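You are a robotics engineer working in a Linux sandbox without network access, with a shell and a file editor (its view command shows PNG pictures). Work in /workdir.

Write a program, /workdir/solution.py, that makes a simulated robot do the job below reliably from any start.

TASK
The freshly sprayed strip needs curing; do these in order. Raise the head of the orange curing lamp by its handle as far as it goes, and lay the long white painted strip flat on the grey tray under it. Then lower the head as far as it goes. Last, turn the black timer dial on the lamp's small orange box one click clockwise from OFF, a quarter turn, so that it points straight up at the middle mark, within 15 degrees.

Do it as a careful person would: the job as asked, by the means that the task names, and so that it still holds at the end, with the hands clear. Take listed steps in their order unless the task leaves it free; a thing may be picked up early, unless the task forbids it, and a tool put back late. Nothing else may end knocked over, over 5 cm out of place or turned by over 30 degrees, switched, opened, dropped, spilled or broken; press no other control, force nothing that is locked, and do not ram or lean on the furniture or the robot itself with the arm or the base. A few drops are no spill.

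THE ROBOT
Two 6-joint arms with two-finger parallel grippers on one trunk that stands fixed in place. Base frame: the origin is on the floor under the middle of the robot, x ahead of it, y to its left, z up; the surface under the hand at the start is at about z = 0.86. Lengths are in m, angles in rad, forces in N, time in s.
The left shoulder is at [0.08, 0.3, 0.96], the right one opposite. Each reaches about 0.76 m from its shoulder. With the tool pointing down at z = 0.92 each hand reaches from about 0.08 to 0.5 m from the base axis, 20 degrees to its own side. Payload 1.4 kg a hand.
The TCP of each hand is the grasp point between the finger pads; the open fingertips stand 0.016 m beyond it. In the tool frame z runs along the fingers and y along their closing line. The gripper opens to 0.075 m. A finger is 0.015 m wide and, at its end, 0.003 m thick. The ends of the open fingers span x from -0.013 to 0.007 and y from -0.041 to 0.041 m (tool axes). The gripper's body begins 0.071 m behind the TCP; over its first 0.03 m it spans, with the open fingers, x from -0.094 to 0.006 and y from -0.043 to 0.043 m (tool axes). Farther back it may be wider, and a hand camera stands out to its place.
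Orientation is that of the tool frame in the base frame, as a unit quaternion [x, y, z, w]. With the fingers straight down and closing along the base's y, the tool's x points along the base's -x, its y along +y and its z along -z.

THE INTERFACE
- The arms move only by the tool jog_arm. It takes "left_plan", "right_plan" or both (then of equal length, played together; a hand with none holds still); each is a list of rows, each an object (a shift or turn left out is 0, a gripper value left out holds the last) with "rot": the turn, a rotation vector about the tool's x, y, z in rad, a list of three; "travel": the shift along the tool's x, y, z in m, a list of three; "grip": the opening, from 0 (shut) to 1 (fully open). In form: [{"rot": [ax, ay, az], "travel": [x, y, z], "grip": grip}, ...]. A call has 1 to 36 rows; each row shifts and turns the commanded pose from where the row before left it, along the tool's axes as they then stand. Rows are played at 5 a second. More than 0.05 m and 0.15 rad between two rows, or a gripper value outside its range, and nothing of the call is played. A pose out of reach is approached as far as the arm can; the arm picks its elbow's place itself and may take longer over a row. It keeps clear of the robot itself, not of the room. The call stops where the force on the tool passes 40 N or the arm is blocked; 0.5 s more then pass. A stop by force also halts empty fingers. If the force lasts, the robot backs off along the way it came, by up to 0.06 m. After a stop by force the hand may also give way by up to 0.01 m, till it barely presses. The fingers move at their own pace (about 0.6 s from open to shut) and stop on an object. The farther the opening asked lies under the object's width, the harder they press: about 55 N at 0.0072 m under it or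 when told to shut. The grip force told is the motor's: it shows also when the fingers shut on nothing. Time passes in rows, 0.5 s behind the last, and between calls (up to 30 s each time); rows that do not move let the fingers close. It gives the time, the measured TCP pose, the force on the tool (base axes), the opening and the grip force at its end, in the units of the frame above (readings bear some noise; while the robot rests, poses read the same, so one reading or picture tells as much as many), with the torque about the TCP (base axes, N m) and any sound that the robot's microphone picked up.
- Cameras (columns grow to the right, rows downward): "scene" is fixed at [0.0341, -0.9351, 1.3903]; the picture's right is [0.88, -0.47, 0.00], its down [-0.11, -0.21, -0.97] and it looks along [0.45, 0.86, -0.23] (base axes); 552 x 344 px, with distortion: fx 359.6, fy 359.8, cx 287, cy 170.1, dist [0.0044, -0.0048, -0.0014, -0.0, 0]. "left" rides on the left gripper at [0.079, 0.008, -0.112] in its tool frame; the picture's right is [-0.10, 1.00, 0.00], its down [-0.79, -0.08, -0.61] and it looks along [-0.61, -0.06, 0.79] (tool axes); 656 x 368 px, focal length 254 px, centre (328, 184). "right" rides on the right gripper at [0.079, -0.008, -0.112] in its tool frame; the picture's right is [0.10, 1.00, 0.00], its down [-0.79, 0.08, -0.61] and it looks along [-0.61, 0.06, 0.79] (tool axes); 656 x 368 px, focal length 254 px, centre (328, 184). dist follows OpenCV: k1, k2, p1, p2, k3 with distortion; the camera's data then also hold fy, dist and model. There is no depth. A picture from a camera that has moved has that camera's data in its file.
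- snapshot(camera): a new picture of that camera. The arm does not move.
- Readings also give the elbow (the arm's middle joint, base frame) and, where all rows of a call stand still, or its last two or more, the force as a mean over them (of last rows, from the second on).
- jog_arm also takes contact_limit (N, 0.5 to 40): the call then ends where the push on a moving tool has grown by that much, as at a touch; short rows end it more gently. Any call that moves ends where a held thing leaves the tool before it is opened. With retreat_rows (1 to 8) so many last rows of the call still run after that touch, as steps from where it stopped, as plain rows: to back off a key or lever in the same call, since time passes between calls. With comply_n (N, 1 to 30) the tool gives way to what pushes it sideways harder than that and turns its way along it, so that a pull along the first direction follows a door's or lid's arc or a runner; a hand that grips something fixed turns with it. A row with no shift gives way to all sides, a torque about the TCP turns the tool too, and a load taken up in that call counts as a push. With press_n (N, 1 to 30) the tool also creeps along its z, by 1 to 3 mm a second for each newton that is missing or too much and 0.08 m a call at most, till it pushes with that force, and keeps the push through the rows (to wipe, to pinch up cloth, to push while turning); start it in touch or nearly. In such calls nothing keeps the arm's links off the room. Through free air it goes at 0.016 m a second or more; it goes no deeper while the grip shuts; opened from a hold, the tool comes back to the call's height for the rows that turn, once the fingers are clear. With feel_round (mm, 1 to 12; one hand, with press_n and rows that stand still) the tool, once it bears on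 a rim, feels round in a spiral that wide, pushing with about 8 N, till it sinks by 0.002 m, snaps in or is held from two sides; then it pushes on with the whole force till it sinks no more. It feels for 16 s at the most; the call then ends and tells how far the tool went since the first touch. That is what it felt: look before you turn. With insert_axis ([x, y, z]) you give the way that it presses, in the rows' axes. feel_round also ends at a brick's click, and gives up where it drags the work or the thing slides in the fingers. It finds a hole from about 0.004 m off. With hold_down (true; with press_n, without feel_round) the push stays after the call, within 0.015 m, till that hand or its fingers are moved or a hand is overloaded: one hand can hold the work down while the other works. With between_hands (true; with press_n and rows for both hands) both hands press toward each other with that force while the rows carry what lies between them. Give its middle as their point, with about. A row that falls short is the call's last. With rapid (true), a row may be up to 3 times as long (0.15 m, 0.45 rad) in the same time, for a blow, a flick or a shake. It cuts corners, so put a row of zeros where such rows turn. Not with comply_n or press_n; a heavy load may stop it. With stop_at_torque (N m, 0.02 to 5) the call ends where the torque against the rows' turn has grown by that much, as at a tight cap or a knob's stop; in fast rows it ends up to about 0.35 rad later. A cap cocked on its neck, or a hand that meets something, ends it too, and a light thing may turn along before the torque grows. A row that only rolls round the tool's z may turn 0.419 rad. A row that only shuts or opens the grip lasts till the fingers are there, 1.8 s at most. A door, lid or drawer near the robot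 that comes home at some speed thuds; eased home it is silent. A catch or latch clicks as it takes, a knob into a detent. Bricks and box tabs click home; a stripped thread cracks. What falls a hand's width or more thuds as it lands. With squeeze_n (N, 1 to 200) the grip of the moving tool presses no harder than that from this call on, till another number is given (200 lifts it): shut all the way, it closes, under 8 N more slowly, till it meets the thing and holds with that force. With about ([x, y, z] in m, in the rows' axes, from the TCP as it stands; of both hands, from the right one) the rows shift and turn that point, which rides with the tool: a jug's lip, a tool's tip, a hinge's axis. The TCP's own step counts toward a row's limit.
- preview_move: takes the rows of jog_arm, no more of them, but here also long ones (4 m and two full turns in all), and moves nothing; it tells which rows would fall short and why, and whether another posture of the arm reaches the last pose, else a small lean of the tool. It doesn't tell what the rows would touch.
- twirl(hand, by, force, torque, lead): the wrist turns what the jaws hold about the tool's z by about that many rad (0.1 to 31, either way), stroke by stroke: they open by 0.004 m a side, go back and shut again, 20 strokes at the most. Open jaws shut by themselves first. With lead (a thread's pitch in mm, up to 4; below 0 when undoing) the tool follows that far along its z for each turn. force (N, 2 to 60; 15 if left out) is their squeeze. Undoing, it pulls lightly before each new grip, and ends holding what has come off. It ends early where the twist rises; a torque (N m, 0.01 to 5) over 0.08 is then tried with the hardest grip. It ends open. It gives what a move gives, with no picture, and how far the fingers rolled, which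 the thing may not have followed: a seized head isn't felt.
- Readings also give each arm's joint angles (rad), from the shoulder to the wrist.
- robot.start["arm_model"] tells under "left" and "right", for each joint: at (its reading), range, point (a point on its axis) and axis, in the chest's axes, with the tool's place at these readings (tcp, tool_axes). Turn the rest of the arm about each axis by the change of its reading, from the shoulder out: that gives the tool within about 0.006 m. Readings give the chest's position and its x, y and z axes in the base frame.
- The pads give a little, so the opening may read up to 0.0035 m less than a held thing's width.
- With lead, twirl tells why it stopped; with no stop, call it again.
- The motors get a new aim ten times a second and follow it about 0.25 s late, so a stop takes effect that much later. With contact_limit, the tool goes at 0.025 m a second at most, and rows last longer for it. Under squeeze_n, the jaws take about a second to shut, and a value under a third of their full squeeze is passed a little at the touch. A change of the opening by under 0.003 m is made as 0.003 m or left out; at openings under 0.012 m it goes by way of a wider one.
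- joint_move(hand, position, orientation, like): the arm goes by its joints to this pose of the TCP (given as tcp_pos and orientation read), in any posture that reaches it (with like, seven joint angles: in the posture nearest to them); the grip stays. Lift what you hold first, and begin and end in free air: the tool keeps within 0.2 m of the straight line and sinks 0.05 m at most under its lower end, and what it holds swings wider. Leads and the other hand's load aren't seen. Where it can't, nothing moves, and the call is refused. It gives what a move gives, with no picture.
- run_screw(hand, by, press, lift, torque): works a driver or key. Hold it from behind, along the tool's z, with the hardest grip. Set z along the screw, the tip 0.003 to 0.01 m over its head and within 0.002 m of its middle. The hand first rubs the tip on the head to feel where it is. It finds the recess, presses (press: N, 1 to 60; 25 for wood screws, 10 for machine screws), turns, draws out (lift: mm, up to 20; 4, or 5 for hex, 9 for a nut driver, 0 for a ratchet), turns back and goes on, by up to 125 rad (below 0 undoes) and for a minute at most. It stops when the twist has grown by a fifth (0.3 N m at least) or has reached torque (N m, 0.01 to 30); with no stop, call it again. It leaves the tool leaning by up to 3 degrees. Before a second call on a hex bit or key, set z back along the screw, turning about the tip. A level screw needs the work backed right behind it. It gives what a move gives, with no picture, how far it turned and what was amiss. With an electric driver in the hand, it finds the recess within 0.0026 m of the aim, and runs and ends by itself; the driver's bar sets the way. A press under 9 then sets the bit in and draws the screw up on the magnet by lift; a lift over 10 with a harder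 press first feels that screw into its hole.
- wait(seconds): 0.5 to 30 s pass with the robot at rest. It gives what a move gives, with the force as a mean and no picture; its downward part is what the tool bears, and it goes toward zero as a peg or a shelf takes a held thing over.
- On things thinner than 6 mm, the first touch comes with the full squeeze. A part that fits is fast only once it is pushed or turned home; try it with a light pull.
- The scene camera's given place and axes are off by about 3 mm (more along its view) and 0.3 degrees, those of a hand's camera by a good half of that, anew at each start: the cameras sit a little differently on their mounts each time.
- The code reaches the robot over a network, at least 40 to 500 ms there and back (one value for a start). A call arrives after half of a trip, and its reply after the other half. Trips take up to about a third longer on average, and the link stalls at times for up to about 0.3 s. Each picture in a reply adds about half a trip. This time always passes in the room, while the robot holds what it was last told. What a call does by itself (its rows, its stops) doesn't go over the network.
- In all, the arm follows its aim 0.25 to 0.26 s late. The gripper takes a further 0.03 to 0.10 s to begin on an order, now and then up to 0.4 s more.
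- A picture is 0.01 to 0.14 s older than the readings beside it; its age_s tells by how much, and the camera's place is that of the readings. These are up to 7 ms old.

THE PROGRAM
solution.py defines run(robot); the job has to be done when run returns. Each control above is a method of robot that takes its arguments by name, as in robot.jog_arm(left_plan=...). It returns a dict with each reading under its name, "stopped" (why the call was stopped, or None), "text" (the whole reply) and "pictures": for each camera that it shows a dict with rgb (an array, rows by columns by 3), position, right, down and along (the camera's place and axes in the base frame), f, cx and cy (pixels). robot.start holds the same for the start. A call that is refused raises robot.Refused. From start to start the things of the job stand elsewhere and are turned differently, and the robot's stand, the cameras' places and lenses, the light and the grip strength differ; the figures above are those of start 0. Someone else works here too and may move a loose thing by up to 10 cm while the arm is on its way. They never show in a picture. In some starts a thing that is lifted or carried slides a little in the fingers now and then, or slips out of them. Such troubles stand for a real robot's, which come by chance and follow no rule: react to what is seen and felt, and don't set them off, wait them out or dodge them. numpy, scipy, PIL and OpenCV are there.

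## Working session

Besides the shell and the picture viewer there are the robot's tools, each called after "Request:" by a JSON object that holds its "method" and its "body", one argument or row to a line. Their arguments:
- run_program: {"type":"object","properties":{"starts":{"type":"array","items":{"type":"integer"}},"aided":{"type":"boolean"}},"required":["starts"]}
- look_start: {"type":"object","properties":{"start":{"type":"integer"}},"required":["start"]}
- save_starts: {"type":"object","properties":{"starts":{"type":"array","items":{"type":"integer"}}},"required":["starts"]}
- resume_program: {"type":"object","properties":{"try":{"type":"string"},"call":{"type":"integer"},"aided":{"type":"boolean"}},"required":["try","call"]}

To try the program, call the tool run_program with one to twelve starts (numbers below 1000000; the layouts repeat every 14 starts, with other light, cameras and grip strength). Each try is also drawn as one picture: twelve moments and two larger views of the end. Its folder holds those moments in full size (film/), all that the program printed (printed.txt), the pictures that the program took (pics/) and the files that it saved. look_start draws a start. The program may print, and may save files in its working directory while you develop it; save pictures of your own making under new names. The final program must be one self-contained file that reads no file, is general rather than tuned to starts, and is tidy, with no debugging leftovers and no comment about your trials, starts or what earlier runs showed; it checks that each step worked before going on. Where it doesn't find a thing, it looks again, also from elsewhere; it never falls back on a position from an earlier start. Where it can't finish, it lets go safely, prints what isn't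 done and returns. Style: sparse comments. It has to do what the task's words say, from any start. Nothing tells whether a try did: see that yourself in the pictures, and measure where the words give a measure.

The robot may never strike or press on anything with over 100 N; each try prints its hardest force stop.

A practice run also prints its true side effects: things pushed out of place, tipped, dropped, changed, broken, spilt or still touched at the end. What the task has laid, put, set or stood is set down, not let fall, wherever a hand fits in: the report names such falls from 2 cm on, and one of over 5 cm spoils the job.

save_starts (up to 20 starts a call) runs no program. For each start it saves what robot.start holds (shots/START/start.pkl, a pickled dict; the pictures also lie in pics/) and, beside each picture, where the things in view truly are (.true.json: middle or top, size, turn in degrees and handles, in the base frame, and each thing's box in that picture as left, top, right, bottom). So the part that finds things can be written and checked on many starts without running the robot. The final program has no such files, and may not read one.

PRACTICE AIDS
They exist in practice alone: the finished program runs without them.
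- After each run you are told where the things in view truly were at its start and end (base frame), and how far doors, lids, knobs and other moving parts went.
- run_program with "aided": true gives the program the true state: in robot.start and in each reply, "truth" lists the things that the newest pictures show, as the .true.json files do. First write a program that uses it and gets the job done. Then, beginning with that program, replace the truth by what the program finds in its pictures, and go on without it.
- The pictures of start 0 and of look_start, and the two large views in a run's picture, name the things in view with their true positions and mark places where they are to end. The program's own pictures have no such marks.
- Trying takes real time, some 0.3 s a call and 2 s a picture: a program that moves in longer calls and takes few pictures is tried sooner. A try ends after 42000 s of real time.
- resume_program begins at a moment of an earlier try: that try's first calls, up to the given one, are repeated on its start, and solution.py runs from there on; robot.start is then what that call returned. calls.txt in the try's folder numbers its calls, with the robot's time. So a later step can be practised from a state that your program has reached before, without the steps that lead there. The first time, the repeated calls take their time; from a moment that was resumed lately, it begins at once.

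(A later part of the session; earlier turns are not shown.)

```bash
cd /workdir; cat runs/013_start11/printed.txt | tail -3; sed -n '/>> heave/,/>> find_strip/p' runs/013_start11/dev.txt | grep -v ">> heave" | sed 's/(right hand)//' | cut -c1-160 | head -32; echo ...; awk '/>> find_strip/,0' runs/013_start11/dev.txt | cut -c1-150 | head -48
```

```text
  r t28.1 n29 at [-115.1  -11.2  341.4] lag [ -0.3   2.6 -53.5] [ 0.3  2.  -0.5] F [-1.8 -0.4 -2.8] w13.8 stopped in row 14 : the force on the tool passed its l
  r t29.1 n2 at [-114.6  -12.2  341.1] lag [ 0.4  1.7 -0.3] [-0.2 -0.1  0.2] F [ 1.4 -1.  -0.5] w13.8  
  r t32.1 n29 at [-115.1  -11.3  344. ] lag [ -0.6   2.4 -51. ] [0.1 0.4 0.2] F [-0.3  0.  -3.4] w13.8 stopped in row 12 : the force on the tool passed its limi
  r t33.1 n2 at [-114.7  -11.8  343.9] lag [ 0.2  2.1 -0.1] [-0.1 -0.3  0.4] F [2.8 1.2 1.5] w13.8  
  r t35.9 n28 at [-115.2  -11.   348.3] lag [ -0.7   2.6 -46.7] [ 0.3 -0.6  0.5] F [-2.6 -0.1 -2.2] w13.8 stopped in row 11 : the force on the tool passed its l
  r t36.9 n2 at [-114.6  -12.2  348.2] lag [ 0.3  1.6 -0.1] [ 0.  -0.5  0.4] F [ 1.2  0.6 -0.2] w13.8  
  r t39.6 n28 at [-115.2  -10.8  350. ] lag [ -0.7   2.8 -45. ] [ 0.3 -0.6  0.5] F [-3.  -2.6 -4.2] w13.8 stopped in row 10 : the arm was blocked; the commanded
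  r t40.6 n2 at [-114.5  -12.3  349.8] lag [ 0.5  1.5 -0.2] [ 0.1 -0.6  0.3] F [ 1.7  2.1 -2.7] w13.8  
  r t43.3 n27 at [-115.1  -11.1  353.7] lag [ -0.6   2.6 -41.3] [ 0.3 -0.6  0.5] F [-2.3 -2.8 -4.2] w13.8 stopped in row 11 : the arm was blocked; the commanded
  r t44.3 n2 at [-114.7  -12.3  353.4] lag [ 0.2  1.6 -0.3] [ 0.2 -0.4  0.4] F [-0.5 -0.7 -2.1] w13.8  
  r t46.9 n27 at [-115.7  -11.3  357.5] lag [ -1.1   2.4 -37.5] [ 0.3 -0.6  0.5] F [-1.3 -0.8 -3.4] w13.8 stopped in row 11 : the arm was blocked; the commanded
  r t47.9 n2 at [-114.7  -12.6  357.4] lag [ 0.3  1.3 -0.1] [ 0.2 -0.6  0.4] F [-2.6 -1.6 -3.6] w13.8  
  r t50.6 n26 at [-115.3  -11.   363.5] lag [ -0.7   2.7 -31.5] [ 0.3 -0.7  0.6] F [-5.8 -5.5 -5.7] w13.8 stopped in row 11 : the force on the tool passed its l
  r t51.6 n2 at [-114.7  -12.4  363.1] lag [ 0.2  1.5 -0.4] [ 0.1 -0.5  0.5] F [-0.2 -0.7 -2.5] w13.8  
  r t54.7 n25 at [-115.4  -11.3  373.6] lag [ -0.6   2.5 -21.3] [ 0.3 -0.7  0.9] F [-1.3 -2.2 -2.7] w13.8 stopped in row 12 : the force on the tool passed its l
  r t55.7 n2 at [-114.8  -12.4  373.5] lag [ 0.1  1.5 -0.1] [ 0.1 -0.6  0.6] F [-3.5 -3.4 -3.8] w13.8  
  r t58.3 n23 at [-116.   -11.7  382.4] lag [ -1.3   2.  -12.6] [ 0.1 -1.1  0.9] F [-1.7 -0.8 -2.8] w13.8 stopped in row 10 : the force on the tool passed its l
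  r t59.3 n2 at [-115.   -12.6  382.1] lag [-0.1  1.3 -0.3] [ 0.1 -0.7  0.7] F [-6.  -4.4 -4.7] w13.8  
  r t62.0 n22 at [-115.8  -11.2  389.1] lag [-0.9  2.6 -5.8] [ 0.2 -0.7  1. ] F [-1.6 -4.3 -4.3] w13.8 stopped in row 11 : the force on the tool passed its limi
  r t63.0 n2 at [-114.9  -12.8  388.9] lag [ 0.1  1.  -0.2] [ 0.  -0.6  0.5] F [-6.5 -3.5 -4.9] w13.8  
  r t65.6 n21 at [-116.3  -12.   395.5] lag [-1.4  1.8  0.5] [ 0.1 -1.   0.9] F [-3.9 -3.1 -6.1] w13.8 stopped in row 10 : the force on the tool passed its limi
  r t66.7 n2 at [-115.1  -12.6  394.9] lag [-0.2  1.3 -0.6] [ 0.2 -0.8  0.4] F [-6.9 -4.1 -4.7] w13.8  
  r t68.1 n3 at [-115.2  -12.6  395.4] lag [-0.2  1.3 -0.1] [-0.  -0.3  0.4] F [-3.1 -2.  -1.7] w44.7  
  r t69.3 n3 at [-166.4  -14.   398.2] lag [ 3.1 -0.3  2.1] [-0.5 -0.3  0.5] F [4.8 2.1 1.7] w44.7  
    pic 5 lamp OK q0.91 n74 s0 [ 689.3 -216.6  858.7] [0.5]
    pic 5 head OK q0.97 n31 s1 [0.6] []
  r t76.2 n20 at [-401.   -33.3  217. ] lag [-0.7 -0.7  0.5] [-0.4  0.1  0.1] F [ 2.4 -0.3  2.8] w44.7  
>> find_strip
...
>> find_strip
  l t77.6 n4 at [-392.4  471.6  218.4] lag [-0.7  0.6 -2.1] [-0.2  0.5 -0.3] F [-0.7  0.5 -0.9] w75.0  
    pic 6 lamp OK q0.82 n145 s2 [ 689.5 -218.9  859.2] [0.2]
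    pic 6 mixer OK q0.82 n38 s1 [-175.6  605.6] []
    pic 6 strip OK q1.00 n82 s0 [ -2.2 433.2   9.5] [12.8 -0.   0. ]
>> plan_carry
   hold [-47.8   0.   12.1] tilt 34 goal [-206.6  114.     9.5] [  0.   0. -89.]
>> carry_strip
>> take_strip
  l t83.3 n3 at [-397.   472.7  213.8] lag [-0.6  0.6 -2. ] [-0.2  0.5 -0.3] F [ 0.3  0.1 -0.7] w75.0  
  l t87.1 n13 at [-51.5 421.6  89.4] lag [-2.6 -1.  -2. ] [-0.6 -0.5 -0.2] F [-12.7   3.3  -4.6] w75.0  
    pic 7 lamp FAIL None [ 689.3 -218.4  859.5] [0.3]
    pic 7 strip OK q0.73 n66 s26 [ -0.6 433.6   9.6] [13.2 -0.1 -0.1]
  l t89.0 n2 at [-54.1 424.4  56.1] lag [-9.9  0.8  3.1] [-0.4 -0.2 -0.4] F [-7.3  1.9 -0.8] w75.0  
  l t89.8 n2 at [-52.6 424.   60.5] lag [-15.9   2.1  12.6] [-0.4 -0.5 -0.7] F [-1.1  0.4  1.1] w75.0  
  l t90.7 n2 at [-51.9 424.1  58.5] lag [-21.1   3.6  20.2] [-0.4 -0.8 -1. ] F [-0.6 -0.3  0. ] w75.0  
  l t91.5 n2 at [-52.4 423.9  52.1] lag [-26.5   4.9  21.3] [-0.2 -0.6 -1.3] F [0.5 0.4 1.2] w75.0  
  l t92.3 n2 at [-50.7 423.3  51.6] lag [-30.1   5.5  20.9] [-0.2 -0.8 -1.3] F [ 0.4 -0.4  0.3] w75.0  
  l t93.3 n2 at [-50.8 423.3  51.4] lag [-33.8   6.2  20.7] [-0.2 -0.9 -1.4] F [-1.9  0.6  0.2] w75.0  
  l t94.1 n2 at [-50.9 423.2  47.9] lag [-37.4   6.7  17.2] [-0.1 -0.7 -1.5] F [1.  0.8 0.6] w75.0  
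   TAKE FAILED
  l t95.3 n3 at [-51.  423.2  47.7] lag [-37.5   6.7  17. ] [-0.1 -0.7 -1.5] F [0.1 0.  0.2] w75.0  
  l t96.2 n4 at [-51.6 423.   45.7] lag [-38.    6.5 -19. ] [-0.  -0.5 -1.4] F [ 2.8 -0.3 -1.4] w75.0  
  l t100.2 n14 at [-436.1  491.5  199.7] lag [-37.2  18.5 -19.1] [-0.3 -0.9 -1. ] F [3.7 1.  2.9] w75.0  
>> find_strip
  l t101.7 n4 at [-441.   490.7  194.8] lag [-41.9  17.7 -24.1] [-0.4 -0.3 -1.6] F [-1.4  0.4 -3. ] w75.0  
    pic 8 lamp OK q0.91 n123 s0 [ 691.8 -225.2  865.8] [-0.5]
    pic 8 mixer OK q0.97 n31 s0 [-175.5  605.8] []
    pic 8 strip OK q0.99 n82 s0 [ -2.  434.1   9.6] [12.8 -0.1  0. ]
>> plan_carry
   hold [-62.6   0.   12. ] tilt 35 goal [-209.9  111.4    9.5] [  0.    0.  -88.3]
>> carry_strip
>> take_strip
  l t106.6 n3 at [-440.1  490.2  194.3] lag [-41.8  17.6 -23.8] [-0.4 -0.3 -1.6] F [-1.9  1.2 -2.1] w75.0  
  l t110.4 n13 at [-101.1  430.    83.5] lag [-37.9   9.7 -10.5] [-0.5 -1.5 -0.6] F [-6.7  2.5 -1.6] w75.0  
    pic 9 lamp FAIL None [ 691.6 -224.9  865.9] [-0.5]
    pic 9 strip FAIL q0.30 n82 s0 [ -2.  434.1   9.6] [12.8 -0.1  0. ]
   TAKE FAILED
  l t112.8 n3 at [-101.   429.9   83.4] lag [-37.8   9.6 -10.5] [-0.5 -1.5 -0.6] F [-6.3  1.6 -0.6] w75.0  
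  l t114.2 n4 at [-99.6 430.  113.2] lag [-37.9  10.  -14.7] [-0.5 -1.4 -0.7] F [-6.9  2.4 -1.8] w75.0  
  l t117.7 n14 at [-435.5  490.7  199.2] lag [-37.4  18.1 -18.7] [-0.3 -0.5 -0.7] F [-1.1  0.8 -3.2] w75.0  
>> find_strip
  l t119.1 n4 at [-437.9  491.4  195.4] lag [-39.7  18.7 -22.6] [-0.2 -0.1 -1.4] F [-1.4  2.  -2.9] w75.0  
    pic 10 lamp OK q0.94 n126 s0 [ 691.6 -224.8  866. ] [-0.4]
    pic 10 mixer OK q0.97 n31 s0 [-175.3  605.3] []
    pic 10 strip OK q0.99 n82 s0 [ -1.8 433.9   9.5] [12.9 -0.1  0.1]
>> plan_carry
   hold [-63.2   0.   12. ] tilt 35 goal [-209.7  110.5    9.5] [  0.    0.  -88.2]
```

```bash
cd /workdir/dev && ls -la . src && cat src/a_base.py
```

```text
.:
total 13492
drwxr-xr-x 3 agent agent    4096 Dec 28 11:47 .
drwxr-xr-x 7 agent agent    4096 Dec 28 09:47 ..
-rw-r--r-- 1 agent agent    3522 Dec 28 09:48 ba0.py
-rw-r--r-- 1 agent agent     449 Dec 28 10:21 build.py
-rw-r--r-- 1 agent agent    1208 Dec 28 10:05 cal.py
-rw-r--r-- 1 agent agent    1782 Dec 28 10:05 cal2.py
-rw-r--r-- 1 agent agent     463 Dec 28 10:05 cal3.py
-rw-r--r-- 1 agent agent    1128 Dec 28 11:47 col.py
-rw-r--r-- 1 agent agent    1583 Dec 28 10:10 fing.py
-rw-r--r-- 1 agent agent   12779 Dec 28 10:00 fit0.log
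-rw-r--r-- 1 agent agent    8829 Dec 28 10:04 fit0.py
-rw-r--r-- 1 agent agent 6731187 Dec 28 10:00 fits.pkl
-rw-r--r-- 1 agent agent 6774690 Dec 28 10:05 fits2.pkl
-rw-r--r-- 1 agent agent     735 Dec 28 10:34 force.py
-rw-r--r-- 1 agent agent     703 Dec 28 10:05 g.pkl
-rw-r--r-- 1 agent agent    2313 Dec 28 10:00 geo.py
-rw-r--r-- 1 agent agent    2373 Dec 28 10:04 geo2.py
-rw-r--r-- 1 agent agent    2615 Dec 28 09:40 kin.py
-rw-r--r-- 1 agent agent    1269 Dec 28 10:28 lever.py
-rw-r--r-- 1 agent agent    1315 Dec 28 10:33 lever2.py
-rw-r--r-- 1 agent agent    1200 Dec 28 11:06 lever3.py
-rw-r--r-- 1 agent agent    1832 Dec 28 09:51 lib0.py
-rw-r--r-- 1 agent agent     822 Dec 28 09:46 mont.py
-rw-r--r-- 1 agent agent    1929 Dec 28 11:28 plan1.py
-rw-r--r-- 1 agent agent     388 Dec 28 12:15 plan2.py
-rw-r--r-- 1 agent agent    1167 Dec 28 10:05 rect.py
-rw-r--r-- 1 agent agent    2362 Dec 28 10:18 replay.py
-rw-r--r-- 1 agent agent  160606 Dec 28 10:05 sets.pkl
-rw-r--r-- 1 agent agent     652 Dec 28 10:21 show.py
drwxr-xr-x 2 agent agent    4096 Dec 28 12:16 src
-rw-r--r-- 1 agent agent     743 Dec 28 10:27 stiff.py
-rw-r--r-- 1 agent agent    1489 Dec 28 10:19 stripdim.py
-rw-r--r-- 1 agent agent    1049 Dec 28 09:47 zoom.py

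src:
total 88
drwxr-xr-x 2 agent agent  4096 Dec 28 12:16 .
drwxr-xr-x 3 agent agent  4096 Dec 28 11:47 ..
-rw-r--r-- 1 agent agent  6915 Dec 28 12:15 a_base.py
-rw-r--r-- 1 agent agent 16911 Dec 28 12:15 b_vision.py
-rw-r--r-- 1 agent agent 11899 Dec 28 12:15 c_arm.py
-rw-r--r-- 1 agent agent 17301 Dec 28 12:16 d_job.py
-rw-r--r-- 1 agent agent  1809 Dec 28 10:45 hook.py
-rw-r--r-- 1 agent agent   281 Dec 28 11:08 x1.py
-rw-r--r-- 1 agent agent  1177 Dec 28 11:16 x2.py
-rw-r--r-- 1 agent agent   916 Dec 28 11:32 x3.py
-rw-r--r-- 1 agent agent   686 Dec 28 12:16 x4.py
"""Cure the sprayed strip: lamp head up, strip onto the tray, head down, timer on.

All is planned in the lamp's frame: origin on the bench under the middle of the lamp head,
x toward the column, z up. Edges seen by the hand cameras feed one Kalman filter, which holds
where the things are and how far each arm's readings are off.
"""
import cv2
import numpy as np
from numpy.linalg import inv, norm
from scipy.spatial.transform import Rotation

# The lamp's parts as boxes in its own frame; HEAD and HANDLE as they stand when fully raised.
TRAY = np.array([[-.1292, -.1988, 0], [.2072, .1988, .0145]])
LABEL = np.array([[-.1222, -.0651, .015], [-.0973, .0651, .015]])
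COLUMN = np.array([[.165, -.0188, .015], [.2045, .0188, .533]])
HEAD = np.array([[-.078, -.1795, .370], [.0812, .1795, .4187]])
HANDLE = np.array([[-.122, -.06, .388], [-.078, .06, .402]])
TIMER = np.array([[-.12, .202, 0], [0, .312, .172]])
PANEL = np.array([[-.12, .214, .017], [-.12, .3, .103]])
DISPLAY = np.array([[-.12, .2118, .122], [-.12, .3022, .1482]])
DIAL = np.array([[-.147, .239, .042], [-.12, .275, .078]])
DIAL_FACE = np.array([-.147, .257, .06])
HEAD_TRAVEL = .1
CURED_AREA = np.array([.08, .17])

# The strip about its middle, and the mixer from the corner of its foot that faces the lamp.
STRIP = np.array([[-.14, -.033, -.0095], [.14, .033, .0095]])
CONSOLE = np.array([[0, 0, 0], [.04, .3, .115]])
CONSOLE_SLOPE = np.array([[.04, 0, 0], [.08, .3, .165]])
MIXER = np.array([[.075, 0, 0], [.36, .3, .33]])
BENCH = np.array([[0, -2, -.8], [1, 2, 0]])
PAINT, GLARE = .0008, .5  # the white coat's thickness (m), and how far it shines over its edge (px)

UPPER_ARM, FOREARM, WRIST_LINK = .264, .252, .074
WRIST = np.array([-.0444, 0, -.1665])
STIFFNESS = np.array([80, 80, 80, 10, 10, 10])
FLEX = .0003  # m/N by which the links bend, unseen by the readings
OPENING = .075
RAISING = [(24, 27), (28, 31), (32, 34)] + [(35, 36)] * 20  # N at the start and end of each stroke
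LEAN = .15  # leaning outward spares the shoulder's motor
LOWERING = [(-6, -15), (-15, -21)] + [(-22, -28)] * 4
STRIP_WEIGHT, LIFT, HOVER, PUSH_TILT = 1.5, .012, .029, 39
STRIP_RIM = np.array([[x, y, z] for x in np.linspace(*STRIP[:, 0], 15) for y in STRIP[:, 1]
                      for z in STRIP[:, 2]] + [[x, 0, 0] for x in STRIP[:, 0]])
UNDERFOOT = ("bench", "strip")
UP = np.array([0., 0, 1])
RANDOM = np.random.default_rng(0)


class Unfinished(Exception):
    pass


def vec(*parts):
    return np.stack(np.broadcast_arrays(*parts), -1).astype(float)


def dot(a, b):
    return (a * b).sum(-1)


def unit(v):
    return v / np.maximum(norm(v, axis=-1, keepdims=True), 1e-12)


def frame(place=(0, 0, 0), rotvec=(0, 0, 0)):
    place, rotvec = np.broadcast_arrays(np.asarray(place, float), np.asarray(rotvec, float))
    pose = np.tile(np.eye(4), place.shape[:-1] + (1, 1))
    turns = Rotation.from_rotvec(rotvec.reshape(-1, 3).copy()).as_matrix()
    pose[..., :3, :3] = turns.reshape(*place.shape, 3)
    pose[..., :3, 3] = place
    return pose


def rotvec_of(pose):
    turns = Rotation.from_matrix(pose[..., :3, :3].reshape(-1, 3, 3))
    return turns.as_rotvec().reshape(pose.shape[:-2] + (3,))


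def place_of(pose):
    return pose[..., :3, 3]


def apply(pose, points):
    return points @ np.swapaxes(pose[..., :3, :3], -1, -2) + pose[..., None, :3, 3]


def tool(place, yaw=0, tilt=0, roll=0):
    """Fingers down, leaned toward the heading `yaw` by `tilt`, rolled about them (degrees)."""
    return (frame(place, np.radians(vec(0, 0, yaw)))
            @ frame(rotvec=np.radians(vec(0, 180 - np.asarray(tilt), 0)))
            @ frame(rotvec=np.radians(vec(0, 0, roll))))


def at_height(pose, height):
    return raised(pose, height - pose[2, 3])


def raised(pose, height):
    return frame(np.multiply.outer(height, UP)) @ pose


def between(a, b, shares):
    a, b, shares = a[..., None, :, :], b[..., None, :, :], np.asarray(shares)[:, None]
    poses = a @ frame(rotvec=shares * rotvec_of(inv(a) @ b))
    poses[..., :3, 3] = place_of(a) + shares * (place_of(b) - place_of(a))
    return poses


def corners(box):
    return np.array([[x, y, z] for x in box[:, 0] for y in box[:, 1] for z in box[:, 2]])


def distance(points, box):
    x, y, z = (np.maximum(box[0, i] - points[..., i], points[..., i] - box[1, i]) for i in range(3))
    outside = np.sqrt(np.maximum(x, 0) ** 2 + np.maximum(y, 0) ** 2 + np.maximum(z, 0) ** 2)
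    return outside + np.minimum(np.maximum(np.maximum(x, y), z), 0)


def peril(gap, scale=.007):
    return np.exp(-np.maximum(gap, 0) / scale) + 3 * np.maximum(-gap, 0) / scale


def minimise(cost, guess, spread, rounds=12, count=150):
    """Cross-entropy search; `cost` takes a batch of candidates."""
    best = mean = np.array(guess, float)
    spread = np.array(spread, float)
    for _ in range(rounds):
        tries = np.vstack([best, mean, mean + spread * RANDOM.normal(size=(count, len(mean)))])
        elite = tries[np.argsort(cost(tries))[:count // 8]]
        best, mean, spread = elite[0], elite.mean(0), .35 * spread + .65 * elite.std(0)
    return best


class Belief:
    """Named groups of unknowns with one joint Gaussian over them all."""

    def __init__(self):
        self.x, self.cov, self.slots = np.zeros(0), np.zeros((0, 0)), {}

    def __getitem__(self, name):
        return self.x[self.slots[name]]

    def reset(self, name, mean, sigma):
        if name not in self.slots:
            self.slots[name] = slice(len(self.x), len(self.x) + len(sigma))
            self.x, self.cov = np.pad(self.x, (0, len(sigma))), np.pad(self.cov, (0, len(sigma)))
        slot = self.slots[name]
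        self.x[slot] = mean
        self.cov[slot] = self.cov[:, slot] = 0
        self.loosen(name, sigma)

    def loosen(self, name, sigma):
        self.cov[self.slots[name], self.slots[name]] += np.diag(np.square(sigma))

    def sigma(self, name):
        return np.sqrt(np.diag(self.cov)[self.slots[name]])

    def knows(self, name):
        return self.sigma(name).max() < .5

    def pose(self, name, x=None):
        """The lamp in the base frame; anything else in the lamp's frame."""
        v = (self.x if x is None else x)[..., self.slots[name]]
        if name == "head":
            return frame(v * -UP)
        if name == "bench":
            return frame(v * [1, 0, 0])
        if name == "mixer":
            return frame(vec(v[..., 0], v[..., 1], 0))
        pose = frame(v[..., :3], v[..., 3:4] * UP)
        return pose @ frame(rotvec=vec(v[..., 4], v[..., 5], 0)) if name == "strip" else pose

    def solids(self):
        head, mixer, bench = (place_of(self.pose(name)) for name in ("head", "mixer", "bench"))
        return dict(bench=BENCH + bench, tray=TRAY, column=COLUMN, timer=TIMER, dial=DIAL,
                    head=HEAD + head, handle=HANDLE + head, console=CONSOLE + mixer,
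                    slope=CONSOLE_SLOPE + mixer, mixer=MIXER + mixer)
```

```bash
cd /workdir/dev && cat src/b_vision.py
```

```text
def line(a, b, outward, contrast, step=.006):
    """Points along an edge, each with its tangent, its outward side and the contrast to expect
    from outside to inside, as weights on brightness, warmth and redness."""
    a, b = np.array(a, float), np.array(b, float)
    length, tangent = norm(b - a), unit(b - a)
    spots = np.linspace(.003, length - .003, int(np.clip(length / step, 4, 30)))
    return np.array([[a + s * tangent, tangent, outward, contrast] for s in spots])


def border(box, contrast):
    """The four edges of a flat box, or of a box's top."""
    i, j = (1, 2) if box[0, 0] == box[1, 0] else (0, 1)
    edges = []
    for across, along in ((i, j), (j, i)):
        for end in (0, 1):
            a, b = box[1].copy(), box[1].copy()
            a[across] = b[across] = box[end, across]
            a[along] = box[0, along]
            edges.append(line(a, b, np.eye(3)[across] * (2 * end - 1), contrast))
    return edges


def outline(box, eye, contrast):
    facing = [eye < box[0], eye > box[1]]
    edges = []
    for along, i, j in ((0, 1, 2), (1, 0, 2), (2, 0, 1)):
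        for end_i, end_j in np.ndindex(2, 2):
            a, outward = box[0].copy(), np.zeros(3)
            a[i], a[j] = box[end_i, i], box[end_j, j]
            outward[i], outward[j] = 2 * end_i - 1, 2 * end_j - 1
            b = a.copy()
            b[along] = box[1, along]
            if facing[end_i][i] != facing[end_j][j] and b[2] > LABEL[1, 2]:
                edges.append(line(a, b, outward, contrast, .012))
    return edges


def edges_of(part, eye):
    if part == "lamp":
        edges = border(LABEL, (0, 2, 0)) + border(TRAY, (.1, -4, 0))
        if eye[0] < TIMER[0, 0] - .03:
            edges += border(PANEL, (1, -2, -4)) + border(DISPLAY, (0, 0, -5))
        return edges + outline(COLUMN, eye, (0, -6, 0))
    if part == "head":
        return outline(HEAD, eye, (-.5, 0, 4))
    if part == "strip":
        return border(STRIP + PAINT * UP, (2, -1.5, 0))
    if part == "mixer":
        return [line((0, 0, 0), (.3, 0, 0), (0, -1, 0), (0, -3, 0)),
                line((0, 0, 0), (0, .2, 0), (-1, 0, 0), (0, -3, 0))]
    if part == "bench":
        return [line((0, y, 0), (0, y + .3, 0), (-1, 0, 0), (2, 0, 0)) for y in (-.2, .1, .4)]
    fingers = [((-.01364, .0375, .006), (-.03369, .0375, -.025), (0, -1, 0)),
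               ((.008, .03903, .012), (.008, .04341, -.012), (0, 1, 0)),
               ((.008, .04703, -.022), (.008, .05621, -.044), (0, 1, 0))]
    return [line(*np.multiply(edge, (1, side, 1)), (-1, 0, 0), .003)
            for edge in fingers for side in (1, -1)]


def finger_hulls(opening):
    tip = [[.008, 0, .017], [-.008, 0, .017], [.008, .003, .017]]
    waist = [[.009, .006, -.018], [-.03, 0, -.018], [.008, 0, -.018]]
    root = [[.009, .024, -.052]] + [[x, y, -.07] for x in (.008, -.07) for y in (0, .024)]
    return [(np.array(hull) + [0, opening / 2, 0]) * [1, side, 1]
            for hull in (tip + waist, waist + root) for side in (1, -1)]


def sample(image, pixels):
    grid = np.clip(pixels, -9, 9999).reshape(-1, pixels.shape[-2], 2).astype(np.float32)
    values = cv2.remap(image, grid, None, cv2.INTER_LINEAR, borderMode=cv2.BORDER_REPLICATE)
    return values.reshape(*pixels.shape[:-1], -1)


class Picture:
    """A hand camera's picture; fitting a part to it updates the belief."""

    def __init__(self, arm, shot):
        self.arm, self.belief, self.reading = arm, arm.belief, arm.reading()
        self.focal, self.centre = shot["f"], np.array([shot["cx"], shot["cy"]]) - .5
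        axes = np.transpose([shot["right"], shot["down"], shot["along"]])
        self.mount = inv(self.reading) @ frame(shot["position"], rotvec_of(axes))
        self.rgb = cv2.GaussianBlur(np.asarray(shot["rgb"], np.float32), (0, 0), .7)
        red, green, blue = np.log(self.rgb + 8).transpose(2, 0, 1)
        self.features = np.dstack([(red + green + blue) / 3, red - blue, red - green])
        self.hidden = self.gripper_mask(arm.opening())
        self.belief.reset("play", 0, np.array([2.4, .8, .5, .5, 1, 1, .3, .3, .3]) / 1000)

    def gripper_mask(self, opening):
        body = corners(np.array([[-.094, -.044, -.101], [.008, .044, -.07]]))
        rail = corners(np.array([[-.01, -.037, -.075], [.008, .024, -.062]])) + [0, opening / 2, 0]
        mask = np.zeros(self.rgb.shape[:2], np.uint8)
        for hull in finger_hulls(opening) + [body, rail * [1, self.arm.sign, 1]]:
            pixels = self.pixels(apply(inv(self.mount), hull)).round().astype(np.int32)
            cv2.fillConvexPoly(mask, cv2.convexHull(pixels), 1)
        mask = cv2.dilate(mask, np.ones((15, 15), np.uint8))
        mask[:3] = mask[-3:] = mask[:, :3] = mask[:, -3:] = 1
        return mask.astype(np.float32)

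    def pixels(self, points):
        return points[..., :2] / np.maximum(points[..., 2:], 1e-3) * self.focal + self.centre

    def camera(self, part="lamp", x=None):
        """The camera's pose in the frame of a part."""
        x = self.belief.x if x is None else x
        error = x[..., self.belief.slots[self.arm.side + " camera"]]
        camera = frame(error[..., :3]) @ self.mount @ frame(rotvec=error[..., 3:])
        if part == "fingers":
            return camera
        camera = self.arm.actual(self.reading, x) @ camera
        return camera if part == "lamp" else inv(self.belief.pose(part, x)) @ camera

    def project(self, points, part="lamp", x=None):
        return self.pixels(apply(inv(self.camera(part, x)), points))

    def visible(self, points, part="lamp", x=None):
        if part == "fingers":
            return np.ones(len(points), bool)
        seen = apply(inv(self.camera(part, x)), points)
        clear = (seen[:, 2] > .03) & (sample(self.hidden, self.pixels(seen)[:, None]).ravel() < .5)
        solids = self.belief.solids()
        screens = [("lamp", solids[name]) for name in ("timer", "dial", "column")]
        if part != "mixer":
            screens += [("lamp", solids[name]) for name in ("console", "mixer")]
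        screens += [("head", HEAD), ("head", HANDLE)]
        if part != "strip" and self.belief.knows("strip"):
            screens.append(("strip", STRIP))
        for owner, box in screens:
            camera = self.camera(owner, x)
            rays = seen @ camera[:3, :3].T + 1e-12
            limits = (box + [[.001], [-.001]] - place_of(camera))[:, None] / rays
            enter, leave = limits.min(0).max(1), limits.max(0).min(1)
            clear &= (enter > leave) | (enter < 0) | (enter > 1 - .004 / norm(rays, axis=1))
        return clear

    def expected(self, part, x):
        """Visible edge points of a part, their normals in the picture, contrasts, and how many
        of them share each one's edge."""
        edges = edges_of(part, place_of(self.camera(part, x)))
        owner = np.repeat(np.arange(len(edges)), [len(edge) for edge in edges])
        edges = np.concatenate(edges)
        keep = self.visible(edges[:, 0], part, x)
        points, tangent, outward, contrast = edges[keep].transpose(1, 0, 2)
        pixels = self.project(points, part, x)
        normal = unit(self.project(points + 1e-4 * tangent, part, x) - pixels)[:, ::-1] * [1, -1]
        away = self.project(points + 1e-4 * outward, part, x) - pixels
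        normal *= np.sign(dot(away, normal))[:, None]
        return points, normal, contrast, np.bincount(owner[keep], minlength=1)[owner[keep]]

    def linearise(self, points, normal, part, x):
        pixels = self.project(points, part, np.vstack([x, x + 1e-5 * np.eye(len(x))]))
        return pixels[0], dot(pixels[1:] - pixels[0], normal).T / 1e-5

    def search(self, part, limit):
        """Annealed random search for the state under which the part's edges show best."""
        prior = x = self.belief.x
        points, normal, _, _ = self.expected(part, x)
        if len(points) < 10:
            return x
        root = np.linalg.cholesky(self.belief.cov)
        slopes = self.linearise(points, normal, part, x)[1] @ root / np.sqrt(len(points))
        _, spread, ways = np.linalg.svd(slopes, full_matrices=False)
        spread, ways = np.maximum(spread[:6], 1e-6), ways[:6] @ root.T
        ways *= np.minimum(1.3, limit / spread)[:, None]
        tries = RANDOM.normal(size=(1200, 6))
        for reach in (7, 7, 6, 5, 4, 4, 3, 3, 2, 2):
            if reach > min(spread[0], limit) + 1:
                continue
            points, normal, contrast, peers = self.expected(part, x)
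            if len(points) < 10:
                break
            smooth = cv2.GaussianBlur(self.features, (0, 0), reach / 2.5)
            pixels = self.project(points, part, prior + tries @ ways)
            step = sample(smooth, pixels - reach * normal) - sample(smooth, pixels + reach * normal)
            shown = np.tanh(np.maximum(dot(step, contrast), 0))
            shown *= 1 - sample(self.hidden, pixels)[..., 0]
            score = np.average(shown, 1, peers ** -.5) - .004 * dot(tries, tries)
            elite = tries[np.argsort(-score)[:40]]
            x = prior + elite[0] @ ways
            scatter = .35 * np.cov(elite.T) + 1e-4 * np.eye(6)
            jitter = RANDOM.multivariate_normal(np.zeros(6), scatter, 600)
            tries = np.vstack([elite[0], elite[RANDOM.integers(0, 40, 600)] + jitter])
        return x

    def match(self, pixels, normal, contrast, reach):
        """How far along its normal each edge point really lies, and the contrast there."""
        offsets = np.arange(-reach - 3, reach + 3.1, .5)
        scan = pixels[:, None] + offsets[:, None] * normal[:, None]
        scans = np.array([scan + side * normal[:, None, ::-1] * [1, -1] for side in (-1.5, 0, 1.5)])
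        profile = dot(sample(self.features, scans).mean(0), contrast[:, None])
        colour = sample(self.rgb, scans).mean(0)
        step = profile[:, 3:-9] - profile[:, 9:-3]
        rows = np.arange(len(pixels))
        at = np.argmax(step * (1 - .3 * (offsets[6:-6] / reach) ** 2), 1) + 6
        strength = step[rows, at - 6]
        change = colour[rows, at + 5] - colour[rows, at - 5]
        slope = np.gradient(dot(colour, change[:, None]), axis=1)
        at += np.argmax(slope[rows[:, None], at[:, None] + np.arange(-3, 4)], 1) - 3
        a, b, c = (slope[rows, at + k] for k in (-1, 0, 1))
        peak = np.clip(.5 * (a - c) / np.minimum(a - 2 * b + c, -1e-6), -1, 1)
        return offsets[at] + .5 * peak, strength

    def fit(self, part, limit=40, least=.65):
        """Fit a part, searching about `limit` pixels around; keep the fit only if it is good."""
        prior, information = self.belief.x, inv(self.belief.cov)
        x = self.search(part, limit)
        for reach in (5, 4, 3, 2, 2):
            points, normal, contrast, peers = self.expected(part, x)
            if len(points) < 15:
                return False
            pixels, slopes = self.linearise(points, normal, part, x)
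            offset, strength = self.match(pixels, normal, contrast, reach)
            offset -= GLARE if part == "strip" else 0
            change = np.zeros(len(x))
            for _ in range(5):
                miss = offset - slopes @ change
                weight = (strength > .25) / (.09 + .03 * peers) / (1 + (4 * miss / reach) ** 2) ** 2
                total = information + slopes.T @ (slopes * weight[:, None])
                pull = slopes.T @ (weight * offset) - information @ (x - prior)
                change = np.linalg.solve(total, pull)
            x = x + change
        agree = (strength > .25) & (np.abs(miss) < 1)
        surprise = (x - prior) @ information @ (x - prior)
        shares = 1 / np.maximum(peers, 8) if part == "strip" else None
        if np.average(agree, weights=shares) < least or surprise > 60:
            return False
        cov = inv(total)
        self.belief.x, self.belief.cov = x, (cov + cov.T) / 2
        return True

    def find_lamp(self, bench_height):
        """Start from the yellow warning label on the tray's front edge."""
        _, warmth, redness = self.features.transpose(2, 0, 1)
        yellow = ((warmth - 2 * redness > .75) & (self.hidden < .5)).astype(np.uint8)
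        yellow = cv2.morphologyEx(yellow, cv2.MORPH_CLOSE, np.ones((5, 5), np.uint8))
        blobs = cv2.findContours(yellow, cv2.RETR_EXTERNAL, cv2.CHAIN_APPROX_NONE)[0]
        camera = self.reading @ self.mount
        for blob in sorted(blobs, key=cv2.contourArea, reverse=True)[:6]:
            rays = vec(*((blob[:, 0] - self.centre) / self.focal).T, 1) @ camera[:3, :3].T
            spots = place_of(camera) + rays * (bench_height + .015 - camera[2, 3]) / rays[:, 2:]
            middle, size, angle = cv2.minAreaRect(spots[:, :2].astype(np.float32))
            if not (.08 < max(size) < .2 and .012 < min(size) < .06):
                continue
            yaw = np.radians((angle + 90 * (size[0] > size[1]) + 90) % 180 - 90)
            origin = frame((*middle, bench_height), yaw * UP) @ frame((-LABEL[:, 0].mean(), 0, 0))
            self.belief.reset("lamp", (*place_of(origin), yaw), (.1, .1, .01, .3))
            if self.fit("lamp", 12):
                return True
        return False

    def strip_candidate(self, floor):
        """The best match of the strip's outline in a view from above, if it lay at this height."""
        cell, reach = .003, 140
        centre = self.camera() @ [0, 0, .2, 1]
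        steps = np.arange(-reach, reach + 1) * cell
        ground = vec(centre[0] + steps, centre[1] + steps[:, None], floor + 2 * STRIP[1, 2])
        flat = ground.reshape(-1, 3)
        seen = np.concatenate([self.visible(chunk) for chunk in np.array_split(flat, 4)])
        features, seen = sample(self.features, self.project(ground)), seen.reshape(ground.shape[:2])
        white = (features[..., 0] > np.percentile(self.features[..., 0], 70)) & (features[..., 1] < .13)
        on_tray = distance(ground * [1, 1, 0], TRAY) <= 0
        allowed = on_tray if floor else ~on_tray & (ground[..., 0] > self.belief["bench"] - .02)
        layers = np.dstack([features @ [2, -1.5, 0], seen, seen * (white - .6), allowed]).astype(np.float32)
        half_length, half_width = np.round(STRIP[1, :2] / cell).astype(int)
        best = (-np.inf, None)
        for angle in range(-90, 90, 3):
            turn = cv2.getRotationMatrix2D((reach, reach), angle, 1)
            pale, seen, white, allowed = cv2.split(cv2.warpAffine(layers, turn, layers.shape[:2]))
            sides = []
            for axis, half, span in ((0, half_width, (2 * half_length, 1)),
                                     (1, half_length, (1, 2 * half_width))):
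                for way in (1, -1):
                    step = np.roll(pale, 2 * way, axis) - np.roll(pale, -2 * way, axis)
                    known = np.roll(seen, 2, axis) * np.roll(seen, -2, axis)
                    edge = cv2.blur(known * (np.clip(step / .6, 0, 1) - .4), span)
                    sides.append(np.roll(edge, -way * half, axis))
            allowed *= cv2.blur(white, (2 * half_length, 2 * half_width)) > .05
            score = 1.5 * np.minimum(*sides[:2]) + .25 * sum(sides) - (allowed < .5)
            row, column = np.unravel_index(score.argmax(), score.shape)
            if score[row, column] > best[0]:
                spot = centre[:2] + cell * (cv2.invertAffineTransform(turn) @ [column, row, 1] - reach)
                best = (score[row, column], (*spot, floor + STRIP[1, 2], np.radians(angle), 0, 0))
        return best

    def find_strip(self):
        before = self.belief.x.copy(), self.belief.cov.copy()
        candidates = [self.strip_candidate(floor) for floor in (0, TRAY[1, 2])]
        for score, pose in sorted(candidates, reverse=True):
            self.belief.reset("strip", pose, (.04, .04, .0005, .2, .005, .003))
            if score > .3 and self.fit("strip", 4, .75):
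                return True
        self.belief.x, self.belief.cov = before
        return False

    def pointer(self):
        """The angle of the dial's white line in degrees, clockwise from OFF; None if unseen."""
        angles = np.radians(np.arange(-60, 240, 1.5))[:, None, None, None]
        shifts = vec(0, *np.mgrid[-3:3.1:.5, -3:3.1:.5].reshape(2, -1, 1, 1)) / 1000
        along, across = np.linspace(.002, .014, 9), np.array([[-.0035], [0], [.0035]])
        spots = DIAL_FACE + shifts + vec(0, along * np.cos(angles) - across * np.sin(angles),
                                         along * np.sin(angles) + across * np.cos(angles))
        if not self.visible(spots[::20, 0, 1, -1]).all():
            return None
        shine = sample(self.features, self.project(spots).reshape(len(angles), -1, 2))[..., 0]
        shine = shine.reshape(spots.shape[:-1])
        ridge = shine[:, :, 1] - np.maximum(shine[:, :, 0], shine[:, :, 2])
        score = (ridge.mean(-1) - ridge.std(-1)).max(1)
        return np.degrees(angles.ravel()[score.argmax()]) if score.max() > .25 else None
```

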